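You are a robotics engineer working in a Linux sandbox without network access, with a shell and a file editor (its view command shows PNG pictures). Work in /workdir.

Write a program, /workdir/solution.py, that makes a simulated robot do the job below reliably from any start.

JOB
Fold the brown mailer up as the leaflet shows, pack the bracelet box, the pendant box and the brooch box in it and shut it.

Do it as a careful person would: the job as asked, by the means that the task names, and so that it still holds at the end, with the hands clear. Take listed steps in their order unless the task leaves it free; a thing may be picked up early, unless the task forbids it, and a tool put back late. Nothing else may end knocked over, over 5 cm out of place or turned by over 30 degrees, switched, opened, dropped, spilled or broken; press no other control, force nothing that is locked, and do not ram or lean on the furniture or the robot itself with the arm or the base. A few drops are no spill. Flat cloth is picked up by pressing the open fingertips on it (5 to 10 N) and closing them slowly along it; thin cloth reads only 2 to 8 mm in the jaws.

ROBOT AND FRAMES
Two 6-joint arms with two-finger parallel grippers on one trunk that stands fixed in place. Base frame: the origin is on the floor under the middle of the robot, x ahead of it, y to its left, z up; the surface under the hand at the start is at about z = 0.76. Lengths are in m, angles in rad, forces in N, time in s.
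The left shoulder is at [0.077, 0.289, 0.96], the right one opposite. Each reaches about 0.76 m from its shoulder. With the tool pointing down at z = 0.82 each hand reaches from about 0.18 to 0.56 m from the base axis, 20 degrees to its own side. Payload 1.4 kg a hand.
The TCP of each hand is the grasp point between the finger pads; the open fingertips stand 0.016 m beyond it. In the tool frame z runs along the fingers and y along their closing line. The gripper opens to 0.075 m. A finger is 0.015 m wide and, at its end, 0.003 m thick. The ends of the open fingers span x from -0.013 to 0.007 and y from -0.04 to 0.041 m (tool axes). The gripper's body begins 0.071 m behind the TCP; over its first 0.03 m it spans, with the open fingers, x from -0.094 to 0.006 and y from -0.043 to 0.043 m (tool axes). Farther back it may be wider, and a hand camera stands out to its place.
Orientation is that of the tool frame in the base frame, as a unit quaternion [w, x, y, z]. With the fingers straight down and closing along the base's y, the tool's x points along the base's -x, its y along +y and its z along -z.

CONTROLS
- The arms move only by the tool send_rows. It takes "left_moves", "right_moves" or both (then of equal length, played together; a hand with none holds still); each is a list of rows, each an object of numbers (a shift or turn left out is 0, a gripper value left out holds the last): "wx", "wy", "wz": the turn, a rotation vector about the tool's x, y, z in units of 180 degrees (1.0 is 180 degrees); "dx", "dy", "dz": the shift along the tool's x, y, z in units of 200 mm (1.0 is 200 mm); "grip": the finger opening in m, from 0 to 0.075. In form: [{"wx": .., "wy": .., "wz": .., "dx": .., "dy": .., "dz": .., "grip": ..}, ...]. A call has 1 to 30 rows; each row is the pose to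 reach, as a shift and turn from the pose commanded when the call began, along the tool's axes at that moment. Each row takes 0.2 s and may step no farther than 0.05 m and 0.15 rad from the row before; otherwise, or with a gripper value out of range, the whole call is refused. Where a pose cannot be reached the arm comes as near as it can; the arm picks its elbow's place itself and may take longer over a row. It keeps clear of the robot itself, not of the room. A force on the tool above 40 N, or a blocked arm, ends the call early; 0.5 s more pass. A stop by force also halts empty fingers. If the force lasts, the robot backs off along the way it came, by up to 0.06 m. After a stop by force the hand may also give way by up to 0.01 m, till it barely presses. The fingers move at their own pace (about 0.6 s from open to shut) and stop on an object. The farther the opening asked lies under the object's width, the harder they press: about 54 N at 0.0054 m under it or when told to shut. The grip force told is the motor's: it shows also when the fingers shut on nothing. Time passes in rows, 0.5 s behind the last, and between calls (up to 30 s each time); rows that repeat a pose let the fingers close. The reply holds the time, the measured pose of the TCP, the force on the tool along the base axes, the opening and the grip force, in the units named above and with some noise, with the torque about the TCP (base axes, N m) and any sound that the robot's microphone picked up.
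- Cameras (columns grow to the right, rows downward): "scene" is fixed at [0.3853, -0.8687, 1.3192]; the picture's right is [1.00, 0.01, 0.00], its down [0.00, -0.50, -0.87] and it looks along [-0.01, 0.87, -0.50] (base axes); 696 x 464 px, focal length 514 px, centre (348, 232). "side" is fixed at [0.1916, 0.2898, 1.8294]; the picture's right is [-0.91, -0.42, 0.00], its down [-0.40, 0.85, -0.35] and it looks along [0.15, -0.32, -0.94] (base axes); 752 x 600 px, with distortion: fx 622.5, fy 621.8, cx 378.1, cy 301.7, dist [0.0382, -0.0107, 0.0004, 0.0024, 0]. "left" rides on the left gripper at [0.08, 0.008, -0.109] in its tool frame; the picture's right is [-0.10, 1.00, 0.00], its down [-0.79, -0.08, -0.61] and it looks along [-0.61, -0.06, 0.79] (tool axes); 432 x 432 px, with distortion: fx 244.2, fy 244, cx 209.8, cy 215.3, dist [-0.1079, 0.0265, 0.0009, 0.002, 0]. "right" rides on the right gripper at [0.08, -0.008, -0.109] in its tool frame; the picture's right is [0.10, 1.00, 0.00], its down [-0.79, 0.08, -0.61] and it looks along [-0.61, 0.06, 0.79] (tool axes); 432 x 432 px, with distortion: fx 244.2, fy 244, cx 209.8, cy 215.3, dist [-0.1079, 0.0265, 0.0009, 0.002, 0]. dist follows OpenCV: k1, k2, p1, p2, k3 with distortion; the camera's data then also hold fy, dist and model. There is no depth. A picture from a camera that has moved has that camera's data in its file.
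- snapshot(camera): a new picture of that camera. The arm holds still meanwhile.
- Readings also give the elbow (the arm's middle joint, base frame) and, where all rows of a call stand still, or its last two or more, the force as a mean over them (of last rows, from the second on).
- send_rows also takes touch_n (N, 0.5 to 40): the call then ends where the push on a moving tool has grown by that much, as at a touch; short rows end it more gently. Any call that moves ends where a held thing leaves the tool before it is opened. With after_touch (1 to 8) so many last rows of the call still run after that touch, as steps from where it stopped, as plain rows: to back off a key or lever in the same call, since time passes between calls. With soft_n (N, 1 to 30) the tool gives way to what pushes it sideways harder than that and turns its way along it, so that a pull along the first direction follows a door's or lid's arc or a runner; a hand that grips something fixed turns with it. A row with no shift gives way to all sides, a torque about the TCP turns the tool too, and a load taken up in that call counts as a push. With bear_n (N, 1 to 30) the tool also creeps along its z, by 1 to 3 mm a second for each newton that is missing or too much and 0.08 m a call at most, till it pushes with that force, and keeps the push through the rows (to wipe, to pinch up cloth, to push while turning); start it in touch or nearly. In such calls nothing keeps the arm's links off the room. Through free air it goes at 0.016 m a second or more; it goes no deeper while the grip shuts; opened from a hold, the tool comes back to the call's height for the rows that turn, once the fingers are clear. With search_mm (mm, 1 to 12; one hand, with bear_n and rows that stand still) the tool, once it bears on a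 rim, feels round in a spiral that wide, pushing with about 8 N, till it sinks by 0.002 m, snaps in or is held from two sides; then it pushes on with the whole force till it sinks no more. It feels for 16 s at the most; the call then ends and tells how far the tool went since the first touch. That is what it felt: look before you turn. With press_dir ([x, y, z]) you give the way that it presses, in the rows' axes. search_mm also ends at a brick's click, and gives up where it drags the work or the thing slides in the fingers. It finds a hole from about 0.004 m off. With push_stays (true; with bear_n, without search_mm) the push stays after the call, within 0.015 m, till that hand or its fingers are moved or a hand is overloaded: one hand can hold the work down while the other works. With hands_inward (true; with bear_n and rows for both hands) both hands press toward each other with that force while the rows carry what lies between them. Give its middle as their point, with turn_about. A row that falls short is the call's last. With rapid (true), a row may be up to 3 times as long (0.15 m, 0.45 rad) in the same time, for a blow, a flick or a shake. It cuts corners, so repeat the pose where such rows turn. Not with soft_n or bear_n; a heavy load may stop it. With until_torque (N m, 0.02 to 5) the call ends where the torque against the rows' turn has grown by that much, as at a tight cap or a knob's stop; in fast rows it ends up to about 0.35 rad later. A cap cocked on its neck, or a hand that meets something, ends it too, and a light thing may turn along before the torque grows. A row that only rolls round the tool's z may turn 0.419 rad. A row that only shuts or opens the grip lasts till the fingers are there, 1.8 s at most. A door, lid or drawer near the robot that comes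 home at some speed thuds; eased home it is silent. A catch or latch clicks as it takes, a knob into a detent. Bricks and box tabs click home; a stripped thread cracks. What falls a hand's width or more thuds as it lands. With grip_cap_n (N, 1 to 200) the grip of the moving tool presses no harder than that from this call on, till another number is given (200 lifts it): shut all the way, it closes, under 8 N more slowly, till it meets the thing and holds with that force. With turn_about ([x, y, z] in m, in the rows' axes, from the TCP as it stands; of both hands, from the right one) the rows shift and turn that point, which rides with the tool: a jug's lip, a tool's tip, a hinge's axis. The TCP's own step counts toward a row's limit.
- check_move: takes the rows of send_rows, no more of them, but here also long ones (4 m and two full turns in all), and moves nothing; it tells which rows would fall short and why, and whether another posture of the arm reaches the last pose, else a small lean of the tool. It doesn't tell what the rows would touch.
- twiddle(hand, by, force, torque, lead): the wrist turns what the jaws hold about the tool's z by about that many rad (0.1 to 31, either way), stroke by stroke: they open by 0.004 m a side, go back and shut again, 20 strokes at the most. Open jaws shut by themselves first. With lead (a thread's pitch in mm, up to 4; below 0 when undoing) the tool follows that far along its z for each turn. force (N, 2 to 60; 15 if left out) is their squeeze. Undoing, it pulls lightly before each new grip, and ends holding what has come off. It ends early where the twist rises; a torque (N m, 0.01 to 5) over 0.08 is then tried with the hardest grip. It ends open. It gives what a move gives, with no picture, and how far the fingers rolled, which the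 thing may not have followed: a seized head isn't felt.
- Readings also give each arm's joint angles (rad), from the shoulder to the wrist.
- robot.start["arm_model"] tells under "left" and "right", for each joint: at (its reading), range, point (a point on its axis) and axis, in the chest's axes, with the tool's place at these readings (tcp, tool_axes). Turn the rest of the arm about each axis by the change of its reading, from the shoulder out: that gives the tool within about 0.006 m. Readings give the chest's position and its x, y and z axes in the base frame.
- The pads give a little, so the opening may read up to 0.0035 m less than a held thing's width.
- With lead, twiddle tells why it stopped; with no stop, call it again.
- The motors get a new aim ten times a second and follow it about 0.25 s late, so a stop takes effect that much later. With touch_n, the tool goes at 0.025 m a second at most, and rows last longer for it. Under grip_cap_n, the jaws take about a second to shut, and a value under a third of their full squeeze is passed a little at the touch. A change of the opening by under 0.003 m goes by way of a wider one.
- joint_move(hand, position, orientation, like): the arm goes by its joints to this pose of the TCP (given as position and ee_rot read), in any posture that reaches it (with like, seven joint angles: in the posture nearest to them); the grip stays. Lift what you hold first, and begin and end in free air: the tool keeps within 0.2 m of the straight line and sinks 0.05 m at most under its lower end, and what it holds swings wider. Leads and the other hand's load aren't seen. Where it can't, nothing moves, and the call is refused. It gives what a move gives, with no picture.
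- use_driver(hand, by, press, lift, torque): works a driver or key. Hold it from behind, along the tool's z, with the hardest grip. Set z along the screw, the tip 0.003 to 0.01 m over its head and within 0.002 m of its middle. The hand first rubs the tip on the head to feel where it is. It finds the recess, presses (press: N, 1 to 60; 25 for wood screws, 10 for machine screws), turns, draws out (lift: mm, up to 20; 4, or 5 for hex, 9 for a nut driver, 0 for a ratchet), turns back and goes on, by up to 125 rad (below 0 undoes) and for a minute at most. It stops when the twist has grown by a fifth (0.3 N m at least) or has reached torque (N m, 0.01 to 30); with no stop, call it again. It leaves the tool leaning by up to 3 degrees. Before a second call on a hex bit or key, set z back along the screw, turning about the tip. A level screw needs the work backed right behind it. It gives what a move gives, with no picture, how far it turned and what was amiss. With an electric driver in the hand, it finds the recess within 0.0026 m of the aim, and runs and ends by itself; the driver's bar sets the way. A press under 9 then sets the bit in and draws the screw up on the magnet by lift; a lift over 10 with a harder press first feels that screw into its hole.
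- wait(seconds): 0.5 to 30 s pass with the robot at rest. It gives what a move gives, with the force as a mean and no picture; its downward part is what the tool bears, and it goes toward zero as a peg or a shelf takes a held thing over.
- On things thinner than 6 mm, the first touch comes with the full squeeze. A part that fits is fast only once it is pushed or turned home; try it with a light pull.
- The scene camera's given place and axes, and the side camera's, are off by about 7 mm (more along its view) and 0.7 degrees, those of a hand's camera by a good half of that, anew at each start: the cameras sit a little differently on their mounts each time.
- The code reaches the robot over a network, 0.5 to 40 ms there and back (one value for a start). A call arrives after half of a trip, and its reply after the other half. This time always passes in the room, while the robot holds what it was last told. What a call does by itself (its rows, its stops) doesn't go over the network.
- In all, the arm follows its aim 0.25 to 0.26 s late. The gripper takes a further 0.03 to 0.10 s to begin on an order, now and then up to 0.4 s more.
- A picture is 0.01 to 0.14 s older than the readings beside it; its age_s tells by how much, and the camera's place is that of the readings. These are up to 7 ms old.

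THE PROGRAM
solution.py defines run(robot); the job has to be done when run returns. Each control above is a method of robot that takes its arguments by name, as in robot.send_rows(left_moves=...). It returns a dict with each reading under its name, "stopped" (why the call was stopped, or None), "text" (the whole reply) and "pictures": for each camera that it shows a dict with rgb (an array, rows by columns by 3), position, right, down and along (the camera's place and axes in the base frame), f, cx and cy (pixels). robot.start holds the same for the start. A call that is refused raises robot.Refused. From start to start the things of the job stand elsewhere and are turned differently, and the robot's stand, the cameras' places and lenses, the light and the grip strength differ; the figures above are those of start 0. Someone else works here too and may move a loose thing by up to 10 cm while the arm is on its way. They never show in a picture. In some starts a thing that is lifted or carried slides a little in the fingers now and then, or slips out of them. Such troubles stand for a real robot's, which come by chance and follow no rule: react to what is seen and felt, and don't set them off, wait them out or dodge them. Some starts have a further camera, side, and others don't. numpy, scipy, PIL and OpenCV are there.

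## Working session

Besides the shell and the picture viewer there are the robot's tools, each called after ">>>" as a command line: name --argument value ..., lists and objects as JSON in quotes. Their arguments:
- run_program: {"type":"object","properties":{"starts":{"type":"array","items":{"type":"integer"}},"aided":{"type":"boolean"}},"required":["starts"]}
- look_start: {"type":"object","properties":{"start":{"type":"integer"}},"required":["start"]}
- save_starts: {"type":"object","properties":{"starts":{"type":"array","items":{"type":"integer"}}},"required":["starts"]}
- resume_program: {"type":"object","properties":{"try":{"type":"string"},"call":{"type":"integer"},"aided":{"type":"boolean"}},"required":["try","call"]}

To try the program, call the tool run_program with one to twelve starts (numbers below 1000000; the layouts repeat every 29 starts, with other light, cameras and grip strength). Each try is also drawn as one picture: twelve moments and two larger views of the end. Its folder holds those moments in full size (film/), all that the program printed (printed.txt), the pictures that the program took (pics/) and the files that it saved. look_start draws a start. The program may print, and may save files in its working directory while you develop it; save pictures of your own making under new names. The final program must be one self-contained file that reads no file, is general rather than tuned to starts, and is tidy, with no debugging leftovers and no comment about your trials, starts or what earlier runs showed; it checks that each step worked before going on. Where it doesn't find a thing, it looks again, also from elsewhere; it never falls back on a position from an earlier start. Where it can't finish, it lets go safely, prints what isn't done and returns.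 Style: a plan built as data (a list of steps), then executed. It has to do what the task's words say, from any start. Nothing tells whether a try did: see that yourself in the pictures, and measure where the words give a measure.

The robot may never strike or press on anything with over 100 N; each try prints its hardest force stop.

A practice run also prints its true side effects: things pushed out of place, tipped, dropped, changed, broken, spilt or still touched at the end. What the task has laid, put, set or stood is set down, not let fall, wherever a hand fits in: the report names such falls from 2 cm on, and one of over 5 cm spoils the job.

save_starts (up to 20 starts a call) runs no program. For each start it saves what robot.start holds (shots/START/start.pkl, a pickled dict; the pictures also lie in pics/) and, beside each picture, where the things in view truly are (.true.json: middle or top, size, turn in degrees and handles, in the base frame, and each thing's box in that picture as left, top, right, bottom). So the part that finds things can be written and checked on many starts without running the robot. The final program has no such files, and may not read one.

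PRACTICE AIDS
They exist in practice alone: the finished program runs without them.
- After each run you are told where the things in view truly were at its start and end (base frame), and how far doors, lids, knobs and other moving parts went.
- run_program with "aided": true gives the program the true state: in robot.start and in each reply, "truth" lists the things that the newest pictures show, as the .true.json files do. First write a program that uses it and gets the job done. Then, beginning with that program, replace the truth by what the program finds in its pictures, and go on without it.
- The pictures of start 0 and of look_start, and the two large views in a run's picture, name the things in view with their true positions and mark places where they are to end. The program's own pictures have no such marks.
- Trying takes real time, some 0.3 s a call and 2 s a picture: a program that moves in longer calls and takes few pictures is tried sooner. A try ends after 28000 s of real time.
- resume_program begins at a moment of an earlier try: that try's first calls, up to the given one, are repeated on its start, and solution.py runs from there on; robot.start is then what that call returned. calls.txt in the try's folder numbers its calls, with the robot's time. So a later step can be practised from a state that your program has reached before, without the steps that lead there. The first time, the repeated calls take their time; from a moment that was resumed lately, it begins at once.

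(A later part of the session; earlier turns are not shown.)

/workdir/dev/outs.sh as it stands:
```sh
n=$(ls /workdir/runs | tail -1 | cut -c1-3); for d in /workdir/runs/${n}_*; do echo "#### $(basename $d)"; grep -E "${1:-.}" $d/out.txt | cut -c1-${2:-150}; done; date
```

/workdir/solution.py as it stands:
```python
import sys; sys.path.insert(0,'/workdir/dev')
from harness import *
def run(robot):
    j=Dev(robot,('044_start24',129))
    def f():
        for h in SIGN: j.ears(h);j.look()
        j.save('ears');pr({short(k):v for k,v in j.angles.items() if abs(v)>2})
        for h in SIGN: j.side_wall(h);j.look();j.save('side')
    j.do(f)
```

>>> resume_program --try "044_start24" --call 129 --aided true

```text
start 24: the program crashed; ended at 241 s after 0 calls; force stops 0; side effects: none; picture: runs/045_start24/film.png
truly, at the start (base frame, m): brown mailer middle [0.396, 0.149, 0.761], turned -69.0 degrees; bracelet box middle [0.24, -0.19, 0.769], turned 79.0 degrees; brown mailer inside top [0.399, 0.151, 0.763], turned -69.0 degrees; pendant box middle [0.34, -0.249, 0.769], turned 52.0 degrees; brooch box middle [0.554, -0.144, 0.769], turned -35.0 degrees; brown mailer front wall middle [0.3, 0.114, 0.761], turned to 0.0 degrees (shut 90.0, open 0.0); brown mailer right front ear middle [0.349, -0.012, 0.761], turned to -0.0 degrees (shut 90.0, open 0.0); brown mailer left front ear middle [0.254, 0.241, 0.761], turned to -0.0 degrees (shut 90.0, open 0.0); brown mailer right outer wall middle [0.446, 0.015, 0.761], turned to 0.0 degrees (shut 90.0, open 0.0); brown mailer left outer wall middle [0.345, 0.284, 0.761], turned to 0.0 degrees (shut 90.0, open 0.0); brown mailer right wall top middle [0.46, -0.022, 0.761], turned to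 0.0 degrees (shut 90.0, open 0.0); brown mailer left wall top middle [0.331, 0.321, 0.761], turned to 0.0 degrees (shut 90.0, open 0.0); brown mailer right inner wall middle [0.473, -0.058, 0.761], turned to 0.0 degrees (shut 90.0, open 0.0); brown mailer back wall middle [0.491, 0.185, 0.761], turned to -0.0 degrees (shut 90.0, open 0.0); brown mailer left inner wall middle [0.318, 0.357, 0.761], turned to 0.0 degrees (shut 90.0, open 0.0); brown mailer right back ear middle [0.537, 0.058, 0.761], turned to 0.0 degrees (shut 90.0, open 0.0)
truly, at the end (base frame, m): brown mailer middle [0.427, 0.139, 0.762], turned -93.0 degrees; bracelet box middle [0.24, -0.19, 0.769], turned 79.0 degrees; brown mailer inside top [0.431, 0.139, 0.763], turned -93.0 degrees; pendant box middle [0.34, -0.249, 0.769], turned 52.0 degrees; brooch box middle [0.554, -0.144, 0.769], turned -35.0 degrees; brown mailer right front ear middle [0.338, 0.014, 0.796], turned to -33.8 degrees (shut 90.0, open 0.0); brown mailer left front ear middle [0.353, 0.274, 0.796], turned to -30.6 degrees (shut 90.0, open 0.0); brown mailer right inner wall middle [0.415, -0.082, 0.762], turned to -0.0 degrees (shut 90.0, open 0.0); brown mailer right wall top middle [0.417, -0.043, 0.762], turned to 0.4 degrees (shut 90.0, open 0.0); brown mailer left inner wall middle [0.438, 0.36, 0.762], turned to -0.0 degrees (shut 90.0, open 0.0); brown mailer left wall top middle [0.436, 0.322, 0.762], turned to 0.2 degrees (shut 90.0, open 0.0); brown mailer right outer wall middle [0.419, -0.005, 0.762], turned to 0.0 degrees (shut 90.0, open 0.0); brown mailer left outer wall middle [0.434, 0.283, 0.762], turned to 0.0 degrees (shut 90.0, open 0.0); brown mailer right lid wing middle [0.537, 0.009, 0.883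], turned to 0.1 degrees (shut 90.0, open 0.0); brown mailer left lid wing middle [0.549, 0.257, 0.884], turned to 3.6 degrees (shut 90.0, open 0.0); brown mailer front wall middle [0.362, 0.143, 0.797], turned to 92.8 degrees (shut 90.0, open 0.0)
truly, parts that move: brown mailer front wall turns from 90 (shut) to 0 (open) degrees: 0 at the start, 0 to 156.1 on the way, 92.8 at the end; brown mailer right front ear turns from 90 (shut) to 0 (open) degrees: -0 at the start, -61.6 to 0.1 on the way, -33.8 at the end; brown mailer left front ear turns from 90 (shut) to 0 (open) degrees: -0 at the start, -56.1 to -0 on the way, -30.6 at the end; brown mailer right outer wall turns from 90 (shut) to 0 (open) degrees: 0 at the start, -0.1 to 0.1 on the way, 0 at the end; brown mailer left outer wall turns from 90 (shut) to 0 (open) degrees: 0 at the start, -0.1 to 0 on the way, 0 at the end; brown mailer right wall top turns from 90 (shut) to 0 (open) degrees: 0 at the start, 0 to 0.4 on the way, 0.4 at the end; brown mailer left wall top turns from 90 (shut) to 0 (open) degrees: 0 at the start, 0 to 0.7 on the way, 0.2 at the end; brown mailer right inner wall turns from 90 (shut) to 0 (open) degrees: 0 at the start, 0 to 0 on the way, -0 at the end
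Traceback (most recent call last):
  File "solution.py", line 4, in run
    j=Dev(robot,('044_start24',129))
  File "/workdir/dev/harness.py", line 36, in __init__
    Job.__init__(s,Spy(robot))
    ~~~~~~~~~~~~^^^^^^^^^^^^^^
  File "/workdir/dev/sol.py", line 939, in __init__
    arm.camera = inv(self.read_pose(side)) @ stated_pose(pictures[side])
                                                         ~~~~~~~~^^^^^^
KeyError: 'left'
```

```bash
cd /workdir && sh dev/outs.sh '.' 170 | grep -v 'look$' | grep -v '  plan 0.[0-3]'
```

```text
#### 045_start24
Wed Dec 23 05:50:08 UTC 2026
```

```bash
cd /workdir && sed -i 's/        Job.__init__(s,Spy(robot))/        (Rig if resume else Job).__init__(s,Spy(robot))/' dev/harness.py && python3 dev/try.py 24 | tail -2
```

```text
end clock 139 real 6 cpu 6
 robot time 139
```

>>> resume_program --try "044_start24" --call 129 --aided true

```text
start 24: the program ran to its end; ended at 498 s after 109 calls; force stops 1, the hardest at 40 N; side effects: sample mailer right inner is still touched; sample mailer left back ear is still touched; picture: runs/046_start24/film.png
truly, at the start (base frame, m): brown mailer middle [0.396, 0.149, 0.761], turned -69.0 degrees; bracelet box middle [0.24, -0.19, 0.769], turned 79.0 degrees; brown mailer inside top [0.399, 0.151, 0.763], turned -69.0 degrees; pendant box middle [0.34, -0.249, 0.769], turned 52.0 degrees; brooch box middle [0.554, -0.144, 0.769], turned -35.0 degrees; brown mailer front wall middle [0.3, 0.114, 0.761], turned to 0.0 degrees (shut 90.0, open 0.0); brown mailer right front ear middle [0.349, -0.012, 0.761], turned to -0.0 degrees (shut 90.0, open 0.0); brown mailer left front ear middle [0.254, 0.241, 0.761], turned to -0.0 degrees (shut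 90.0, open 0.0); brown mailer right outer wall middle [0.446, 0.015, 0.761], turned to 0.0 degrees (shut 90.0, open 0.0); brown mailer left outer wall middle [0.345, 0.284, 0.761], turned to 0.0 degrees (shut 90.0, open 0.0); brown mailer right wall top middle [0.46, -0.022, 0.761], turned to 0.0 degrees (shut 90.0, open 0.0); brown mailer left wall top middle [0.331, 0.321, 0.761], turned to 0.0 degrees (shut 90.0, open 0.0); brown mailer right inner wall middle [0.473, -0.058, 0.761], turned to 0.0 degrees (shut 90.0, open 0.0); brown mailer back wall middle [0.491, 0.185, 0.761], turned to -0.0 degrees (shut 90.0, open 0.0); brown mailer left inner wall middle [0.318, 0.357, 0.761], turned to 0.0 degrees (shut 90.0, open 0.0); brown mailer right back ear middle [0.537, 0.058, 0.761], turned to 0.0 degrees (shut 90.0, open 0.0)
truly, at the end (base frame, m): brown mailer middle [0.409, 0.2, 0.761], turned -125.0 degrees; bracelet box middle [0.24, -0.19, 0.769], turned 79.0 degrees; brown mailer inside top [0.412, 0.198, 0.763], turned -125.0 degrees; pendant box middle [0.34, -0.249, 0.769], turned 52.0 degrees; brooch box middle [0.554, -0.144, 0.769], turned -35.0 degrees; brown mailer right inner wall middle [0.36, 0.13, 0.835], turned to 17.7 degrees (shut 90.0, open 0.0); brown mailer right wall top middle [0.339, 0.099, 0.831], turned to 83.2 degrees (shut 90.0, open 0.0); brown mailer right outer wall middle [0.342, 0.104, 0.796], turned to 75.0 degrees (shut 90.0, open 0.0); brown mailer front wall middle [0.351, 0.241, 0.796], turned to 82.2 degrees (shut 90.0, open 0.0); brown mailer left back ear middle [0.498, 0.266, 0.795], turned to 90.4 degrees (shut 90.0, open 0.0); brown mailer back wall middle [0.463, 0.163, 0.797], turned to 92.0 degrees (shut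 90.0, open 0.0); brown mailer right lid wing middle [0.417, 0.044, 0.89], turned to -1.4 degrees (shut 90.0, open 0.0); brown mailer right back ear middle [0.409, 0.047, 0.796], turned to -46.9 degrees (shut 90.0, open 0.0); brown mailer right front ear middle [0.263, 0.144, 0.793], turned to -35.2 degrees (shut 90.0, open 0.0); brown mailer left outer wall middle [0.491, 0.317, 0.772], turned to 17.4 degrees (shut 90.0, open 0.0); brown mailer left front ear middle [0.421, 0.355, 0.794], turned to -14.8 degrees (shut 90.0, open 0.0)
truly, parts that move: brown mailer front wall turns from 90 (shut) to 0 (open) degrees: 0 at the start, 0 to 115.8 on the way, 82.2 at the end; brown mailer right front ear turns from 90 (shut) to 0 (open) degrees: -0 at the start, -35.2 to -0 on the way, -35.2 at the end; brown mailer left front ear turns from 90 (shut) to 0 (open) degrees: -0 at the start, -37.4 to -0 on the way, -14.8 at the end; brown mailer right outer wall turns from 90 (shut) to 0 (open) degrees: 0 at the start, -6 to 82.1 on the way, 75 at the end; brown mailer left outer wall turns from 90 (shut) to 0 (open) degrees: 0 at the start, 0 to 82.2 on the way, 17.4 at the end; brown mailer right wall top turns from 90 (shut) to 0 (open) degrees: 0 at the start, 0 to 92.8 on the way, 83.2 at the end; brown mailer left wall top turns from 90 (shut) to 0 (open) degrees: 0 at the start, 0 to 129.1 on the way, 75.3 at the end; brown mailer right inner wall turns from 90 (shut) to 0 (open) degrees: 0 at the start, 0 to 18.5 on the way, 17.7 at the end
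```

```bash
cd /workdir && sh dev/outs.sh '.' 170 | grep -v 'look$' | grep -v '  plan 0.[0-3]'
```

```text
#### 046_start24
139 top l tip[46 66 15] F[1 0 0] lag[1.2 0.5 0.8] fw=92.8 rfe=-33.8 lfe=-30.6 bw=83.4 rbe=-37.7 lbe=152.0 llw=3.6 l=-31.2
141 off lbe=87.6
144 top l tip[-51 67 10] F[0 -1 0] lag[-8.4 1.6 -0.7] fw=115.6 lfe=-7.0 lwt=1.0 off[16.4 -2.8 -5.7]
146 off fw=97.0 lfe=-6.1 off[20 -2.2 -7.2]
153 look fw=93.0 lfe=-6.8 bw=82.6 l=-29.7
162 top r tip[76 -80 25] F[-3 23 -13] lag[31.9 -14.4 11.4] fw=91.4 low=3.2 bw=69.9 rbe=-62.2 lbe=88.3 l=-25.0 rlw=-6.4 off[-42.2 72.9 -14] e13 TILT 3
164 off low=0.9 bw=77.6 rbe=-43.1 lbe=87.5 rlw=-1.4 off[-56.1 65.1 -20.9] e5 TILT 1
167 top r tip[-40 -75 7] F[-1 8 -2] lag[2.7 -9.3 -3.7] row=-6.0 low=3.7 bw=82.1 rbe=-61.9 rlw=1.4 off[-56.5 65.3 -21.5] e21 TILT 4
169 off row=-0.4 low=0.1 rbe=-42.4 off[-57 64 -21.6]
176 look l=-25.9
== state 176 ears clock 355 real 241
{'fw': 91.4, 'bw': 82.4, 'l': -25.9, 'lfe': -7.2, 'lbe': 87.7, 'llw': 3.5, 'rfe': -33.6, 'rbe': -42.1}
191 nick -1.4
193 pry l tip[-8 216 58] F[-1 -4 0] lag[-2.1 -4.6 -1.4] lfe=-11.6 low=10.4 lwt=11.7 liw=10.9
194 m4 l tip[-8 143 123] F[-2 -3 -1] lag[-2.4 -0.3 -0.7] fw=87.9 lfe=-24.1 low=44.8 lwt=26.7 liw=12.9 rbe=-41.6
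195 m7 l tip[-7 53 125] F[0 -2 -1] lag[-1.1 2.3 -0.9] fw=82.2 low=80.5 lwt=43.2
196 mNone l tip[-7 33 76] F[0 -2 -5] lag[-0.9 2 1.7] lfe=-37.0 low=82.0 lwt=72.7 bw=82.8 liw=34.9 lbe=88.3 l=-26.8
198 look fw=81.4 lfe=-14.1 low=13.5 lwt=20.4 liw=10.8 lbe=87.6
200 m5 l tip[-4 111 112] F[0 0 -1] lag[-0.9 1.6 -0.9] lfe=-19.4 low=43.2 lwt=47.7 liw=18.6
201 m8 l tip[-2 91 78] F[0 0 -2] lag[0.5 2.1 2.2] low=41.3 lwt=77.0 liw=28.2
202 m11 l tip[-2 108 42] F[1 -3 -3] lag[1.2 14.7 4.4] lfe=-15.8 low=20.4 lwt=111.4 liw=31.2 lbe=101.7
203 mNone l tip[-4 112 32] F[ 1 0 -11] lag[-1.7 7.5 6.1] lfe=-14.0 low=-0.0 lwt=124.7 liw=30.2 lbe=86.0
204 grip l tip[-5 109 28] F[1 1 -6] gap 7.6 lag[-2.4 4.5 2.5] lwt=128.7 liw=31.2 lbe=89.2
206 open l tip[-5 109 29] F[0 0 -1] liw=27.8 lbe=87.9
207 look low=17.5 lwt=75.6 liw=17.1
214 look l=-29.1
== state 214 side clock 437 real 390
226 nick 1.6 lfe=-14.8 row=0.4 bw=92.0 lbe=89.7 off[7.1 2 -2.6]
228 pry r tip[ -4 -217 72] F[0 2 1] lag[2.2 6 4.9] row=14.3 rwt=9.7 riw=8.9 off[7 2.6 -2.8]
229 m4 r tip[ -5 -141 132] F[0 2 0] lag[1 3.4 2.9] row=53.3 rwt=16.6 rlw=-1.5 off[6.8 2.5 -2.9]
230 m7 r tip[-5 -53 132] F[-1 4 0] lag[1.2 -1.1 1.3] row=82.1 rwt=37.5 riw=13.4 off[6.7 2.5 -3]
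231 mNone r tip[-6 -32 88] F[0 2 -8] lag[0.4 0.8 7.9] rwt=81.1 riw=17.3 rbe=-55.9 l=-46.7 off[6.9 2.5 -2.9]
233 look fw=82.3 row=28.5 rwt=37.2 riw=4.7 rbe=-42.3 e13
235 m5 r tip[ 3 -106 103] F[0 3 0] lag[0.3 -3.6 0.9] row=72.4 rwt=65.5 riw=9.4 rbe=-43.3 lbe=90.4 l=-30.5
236 m8 r tip[ 3 -94 75] F[ 3 3 -14] lag[0.4 -5.6 9.6] row=71.6 rwt=92.8 riw=6.5
237 m11 r tip[ 4 -105 62] F[ 5 7 -34] gap 35.2 lag[ 1.3 -11.1 26.7] rfe=-35.0 row=75.4 rwt=82.7 riw=18.5 rbe=-46.9
238 STOP stopped in row 2 (right hand): the force on the tool passed its limit [0.0, 1.0, 5.0] [-1.9, 1.6, 14.5] riw=17.7
FAILED 238 an arm was stopped: stopped in row 2 (right hand): the force on the tool passed its limit at 40 N (the reading ['side_wall', 'trace_follow', 'follow']
end clock 498 real 502 cpu 9
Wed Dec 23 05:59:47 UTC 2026
```

```bash
cd /workdir; wc -l src/*.py dev/*.py; cat src/a_geom.py src/b_card.py
```

```text
   200 src/a_geom.py
    86 src/b_card.py
   305 src/c_vision.py
   337 src/d_motion.py
    90 src/e_look.py
   219 src/f_strokes.py
   157 src/g_job.py
    34 dev/calfit.py
    36 dev/calfit2.py
    45 dev/common.py
    50 dev/dry.py
    33 dev/exp1.py
    28 dev/feas.py
    35 dev/fitcol.py
    60 dev/flat0.py
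    23 dev/flow1.py
    92 dev/harness.py
    71 dev/kin.py
    14 dev/maps.py
    13 dev/maps2.py
    16 dev/mkcal.py
     6 dev/q.py
   167 dev/rig0.py
    15 dev/show.py
  1394 dev/sol.py
    16 dev/t_cal.py
    24 dev/t_col.py
    12 dev/t_find.py
    30 dev/tips.py
     6 dev/tr.py
    38 dev/try.py
  3652 total
"""Folds the brown mailer, packs the three jewellery boxes in it and shuts it.

Lengths are in mm, forces in N, joint angles in rad and all other angles in degrees.
The mailer's frame has its origin under the middle of its floor, X towards the lid and Y to the left.
"""
from dataclasses import dataclass, field, replace

import cv2
import numpy as np
from scipy.optimize import least_squares
from scipy.spatial.transform import Rotation

TABLE = 760.0
SIGN = {"left": 1, "right": -1}
OTHER = {"left": "right", "right": "left"}
EX, EY, EZ = np.eye(3)


class Failed(Exception):
    """A step could not be done."""


# ---------------------------------------------------------------- geometry

def rot(vector):
    vector = np.array(vector, float)
    return Rotation.from_rotvec(vector.reshape(-1, 3)).as_matrix().reshape(vector.shape + (3,))


def turn(axis, degrees):
    return rot(np.radians(degrees)[..., None] * axis)


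def rotvec(R):
    return Rotation.from_matrix(R.reshape(-1, 3, 3)).as_rotvec().reshape(R.shape[:-1])


def spin(R, vector):
    return np.einsum("...ab,...b->...a", R[..., :3, :3], vector)


def pose(R=np.eye(3), p=(0, 0, 0)):
    T = np.zeros(np.broadcast_shapes(np.shape(R)[:-2], np.shape(p)[:-1]) + (4, 4))
    T[..., :3, :3], T[..., :3, 3], T[..., 3, 3] = R, p, 1
    return T


def inv(T):
    R = np.swapaxes(T[..., :3, :3], -1, -2)
    return pose(R, -spin(R, T[..., :3, 3]))


def put(T, points):
    return spin(T, points) + T[..., :3, 3]


def about(axis, point, degrees):
    R = turn(axis, degrees)
    return pose(R, point - spin(R, point))


def between(first, last, share):
    """Tool axes part of the way from the first to the last."""
    return first @ rot(rotvec(np.swapaxes(first, -1, -2) @ last) * np.asarray(share)[..., None])


def nudge(six):
    return pose(rot(six[..., :3]), six[..., 3:6])


def placed(x, y, heading):
    return pose(turn(EZ, heading), np.stack(np.broadcast_arrays(x, y, TABLE), -1))


def norm(vectors):
    return np.linalg.norm(vectors, axis=-1)


def unit(vectors):
    return vectors / np.maximum(norm(vectors), 1e-9)[..., None]


def box_distance(points, low, high):
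    beyond = np.maximum(np.subtract(low, points), np.subtract(points, high))
    return norm(np.maximum(beyond, 0)) + np.minimum(beyond.max(-1), 0)


# ---------------------------------------------------------------- the arms

JOINT_POINTS = np.array([[0, 0, 0], [20, 0, 0], [20, 0, 264], [265, 0, 324], [339, 0, 324], [339, 0, 324.0]])
JOINT_AXES = np.array([EZ, EY, EY, EY, EZ, EX])
JOINT_LOW = np.array([-2.58, -1.535, -1.0, -1.535, -1.535, -2.059])
JOINT_HIGH = np.array([2.58, 2.059, 1.483, 1.535, 1.535, 2.059])
JOINT_STIFFNESS = np.array([250, 330, 330, 14, 15, 12.0])  # N m / rad
TCP_AT_ZERO = pose([[0, 0, 1], [0, 1, 0], [-1, 0, 0]], (505.3, 0, 280))
LINK_MASSES = [(1, 1.47, (20, 0, 130)), (2, 0.98, (140, 0, 318)), (3, 0.47, (320, 0, 378)),
               (4, 0.40, (375, 0, 328)), (5, 0.70, (420, 0, 324))]
DOWN = np.diag([-1.0, 1, -1])
TIP = np.array([3, 0, 16.0])
PAD = np.array([2, 0, -4.0])
WIDE = 75.0

# How a real arm differs from its readings: joint offsets, camera mount, arm mount, sag under load.
TRIM_MEAN = np.r_[0, .012, 0, 0, 0, 0, [0] * 6, 0, -.024, 0, 0, 0, -3, 0, .0008, .0005, .008, .015, 0]
TRIM_SPREAD = np.r_[.01, .012, .01, .05, .03, .05, [.005] * 3, [4] * 3, .004, .01, 0, 15, 5, 4,
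                    0, .0003, .0003, .004, .002, 0]

# Balls (x, y, z, radius) that cover one shut finger, the rest of the hand and the arm's links.
FINGER_BALLS = np.array([(3, 1, 13, 3), (2, 1.5, 1, 3.5), (-5, 1.5, 0, 3.5), (2, 2, -14, 4), (-13, 2, -15, 4),
                         (0, 4, -30, 6), (-19, 4, -31, 6), (-2, 7, -45, 8), (-26, 6, -46, 8),
                         (-4, 10, -62, 10), (-36, 9, -62, 10), (-4, 10, -80, 11)])
HAND_BALLS = np.array([(x, y, -84, 13) for x in (-7, -44, -81) for y in (-30, 0, 30)]
                      + [(-44, 0, z, 34) for z in (-122, -165)]
                      + [(86, 0, -120, 18), (52, 0, -126, 9), (18, 0, -126, 10)], float)
LINK_BALLS = [(3, (339, 0, 390), 38), (3, (300, 0, 355), 38), (3, (265, 0, 324), 40),
              (2, (205, 0, 324), 30), (2, (150, 0, 324), 30), (2, (95, 0, 324), 32), (2, (25, 0, 280), 50)]
BALL_RADII = np.r_[np.repeat(FINGER_BALLS[:, 3], 2), HAND_BALLS[:, 3], [b[2] for b in LINK_BALLS]]
FINGER_ENDS, FINGERS = 10, 2 * len(FINGER_BALLS)


class Arm:
    """One arm: its kinematics, its calibration and what it was last told."""

    def __init__(self, side):
        self.side = side
        self.base = np.array([60, 300 * SIGN[side], 960.0])
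        self.trim = TRIM_MEAN.copy()
        self.camera = self.aim = self.pose = self.force = None
        self.gap = WIDE

    def links(self, q):
        steps = about(JOINT_AXES, JOINT_POINTS, np.degrees(q))
        frames = [pose(p=self.base)]
        for j in range(6):
            frames.append(frames[-1] @ steps[..., j, :, :])
        return np.stack(frames[1:], -3)

    def fk(self, q):
        return self.links(q)[..., 5, :, :] @ TCP_AT_ZERO

    def ik(self, T):
        """Joint angles for a TCP pose; beyond the arm's length the elbow comes out past its limit."""
        x, y, z = (T[..., :3, i] for i in range(3))
        wrist = T[..., :3, 3] - 166.3 * z - 44 * x - self.base
        swing = np.arctan2(wrist[..., 1], wrist[..., 0])
        c, s = np.cos(swing), np.sin(swing)
        bend = np.arcsin(np.clip(c * z[..., 1] - s * z[..., 0], -1, 1))
        pitch = np.arctan2(-c * z[..., 0] - s * z[..., 1], -z[..., 2]) + np.pi / 2
        out = np.hypot(wrist[..., 0], wrist[..., 1]) - 20 - 74 * np.cos(pitch)
        up = wrist[..., 2] + 74 * np.sin(pitch)
        a, b, d = 264, np.hypot(245, 60), np.hypot(out, up)
        shoulder = np.arctan2(out, up) - np.arccos(np.clip((a * a + d * d - b * b) / (2 * a * d), -1, 1))
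        elbow = np.arctan2(245, -60) - np.arccos(np.clip((a * a + b * b - d * d) / (2 * a * b), -1, 1))
        elbow = elbow - 0.1 * np.clip(d - (a + b - 2), 0, 5)
        before = rot(swing[..., None] * EZ) @ rot(pitch[..., None] * EY) @ rot(bend[..., None] * EZ)
        across = spin(np.swapaxes(before, -1, -2), y)
        roll = np.arctan2(across[..., 2], across[..., 1])
        return np.stack([swing, shoulder, elbow, pitch - shoulder - elbow, bend, roll], -1)

    @staticmethod
    def torques(frames, point, force):
        lever = point[..., None, :] - put(frames, JOINT_POINTS)
        return (np.cross(spin(frames, JOINT_AXES), lever) * np.asarray(force)[..., None, :]).sum(-1) / 1000

    def weight(self, frames):
        return sum(self.torques(frames, put(frames[..., k, :, :], centre), -9.81 * mass * EZ) * (np.arange(6) <= k)
                   for k, mass, centre in LINK_MASSES)

    def mount(self, trim):
        return pose(p=self.base) @ nudge(trim[12:18]) @ pose(p=-self.base)

    def true(self, q, trim=None):
        """Where the unloaded TCP really is at these motor angles."""
        trim = self.trim if trim is None else trim
        return self.mount(trim) @ self.fk(q + trim[:6] + trim[18:] * self.weight(self.links(q)))

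    def eye(self, q, trim=None):
        trim = self.trim if trim is None else trim
        return self.true(q, trim) @ self.camera @ nudge(trim[6:12])

    def motor(self, T, force=(0, 0, 0)):
        """Motor angles that bring the real TCP to T while the fingertips push with that force."""
        q = self.ik(inv(self.mount(self.trim)) @ T)
        frames = self.links(q)
        load = self.torques(frames, put(T, TIP), force)
        return q - self.trim[:6] - self.trim[18:] * (self.weight(frames) - load) + load / JOINT_STIFFNESS

    def balls(self, T, gap):
        both = np.tile([1, -1], len(FINGER_BALLS))
        local = np.zeros(np.shape(gap) + (FINGERS + len(HAND_BALLS), 3))
        local[...] = np.r_[np.repeat(FINGER_BALLS[:, :3], 2, 0), HAND_BALLS[:, :3]]
        local[..., :FINGERS, 1] = (local[..., :FINGERS, 1] + np.asarray(gap)[..., None] / 2) * both
        frames = self.links(self.ik(T))[..., [b[0] for b in LINK_BALLS], :, :]
        return np.concatenate([put(T[..., None, :, :], local), put(frames, [b[1] for b in LINK_BALLS])], -2)


def joint_room(q):
    return np.minimum(q - JOINT_LOW, JOINT_HIGH - q).min(-1)


# ---------------------------------------------------------------- the mailer

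CARD = 2.8


@dataclass
class Panel:
    """A flat piece of the blank; `out` points away from its crease, which lies `crease` from the origin."""
    parent: str
    out: np.ndarray
    crease: float
    outline: np.ndarray

    def __post_init__(self):
        corners = np.array(self.outline, float)
        if cv2.contourArea(corners.astype("f"), oriented=True) < 0:
            corners = corners[::-1]
        self.outline = np.c_[corners, np.full(len(corners), CARD / 2)]
        self.normals = unit(np.cross(np.roll(self.outline, -1, 0) - self.outline, EZ))
        self.offsets = (self.normals * self.outline).sum(1)
        self.axis = np.cross(self.out, EZ)
        self.pivot = self.out * self.crease + EZ * CARD / 2
        self.length = (self.outline @ self.out).max() - self.crease

    def fold(self, degrees):
        return about(self.axis, self.pivot, degrees)

    def point(self, radius, along):
        """A point of the flat blank, `radius` from the crease and at the coordinate `along` beside it."""
        return self.pivot + self.out * np.asarray(radius, float)[..., None] + np.abs(self.axis) * along

    def outside(self, points):
        return (points @ self.normals.T - self.offsets).max(-1)


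def cut_panels():
    def both_sides(half):
        return half + [(x, -y) for x, y in half[::-1]]

    def both_ends(half):
        return half + [(-x, y) for x, y in half[::-1]]

    panels = {
        "floor": Panel(None, EX, 0, both_sides([(-66.5, 108.3), (66.5, 108.3)])),
        "front wall": Panel("floor", -EX, 66.5, both_sides([(-137.3, 105), (-66.5, 105)])),
        "back wall": Panel("floor", EX, 66.5, both_sides([(66.5, 105), (137.2, 105)])),
        "lid": Panel("back wall", EX, 137.2, both_sides([(137.2, 96.5), (267, 96.5)])),
        "tuck flap": Panel("lid", EX, 267, both_sides([(267, 92), (311, 92), (321, 89), (328, 82), (331, 72)])),
    }
    ear = np.array([(69, 105), (135.8, 105), (133.5, 141), (120, 166.5), (70, 166.5)])
    wing = [(140, 96.5), (146, 116), (158, 133), (175, 147), (196, 158.5), (239, 158.5), (260, 96.5)]
    for side, s in SIGN.items():
        for name, parent, crease, outline in (
                ("front ear", "front wall", 105, ear * (-1, 1)),
                ("back ear", "back wall", 105, ear),
                ("outer wall", "floor", 108.3, both_ends([(67.7, 108.3), (67.7, 179.3)])),
                ("wall top", f"{side} outer wall", 179.3, both_ends([(64, 179.3), (64, 186.1)])),
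                ("inner wall", f"{side} wall top", 186.1, both_ends([(64, 186.1), (60.7, 254.5)])),
                ("lid wing", "lid", 96.5, wing)):
            panels[f"{side} {name}"] = Panel(parent, EY * s, crease, np.multiply(outline, (1, s)))
    return panels


PANELS = cut_panels()


def panel_frames(angles):
    """For each panel, the pose that takes points of the flat blank to the folded mailer."""
    frames = {None: np.eye(4)}
    for name, panel in PANELS.items():
        frames[name] = frames[panel.parent] @ panel.fold(angles.get(name, 0.0))
    return frames


def card_distance(points, angles, skip=()):
    """Distance from points (..., moments, balls, 3) to the card; an angle may differ from moment to moment."""
    nearest = np.inf
    frames = panel_frames(angles)
    for name, panel in PANELS.items():
        if name not in skip:
            back = inv(frames[name])
            local = points @ np.swapaxes(back[..., :3, :3], -1, -2) + back[..., None, :3, 3]
            nearest = np.minimum(nearest, np.hypot(np.maximum(panel.outside(local), 0), local[..., 2] - CARD / 2))
    return nearest - CARD / 2
```

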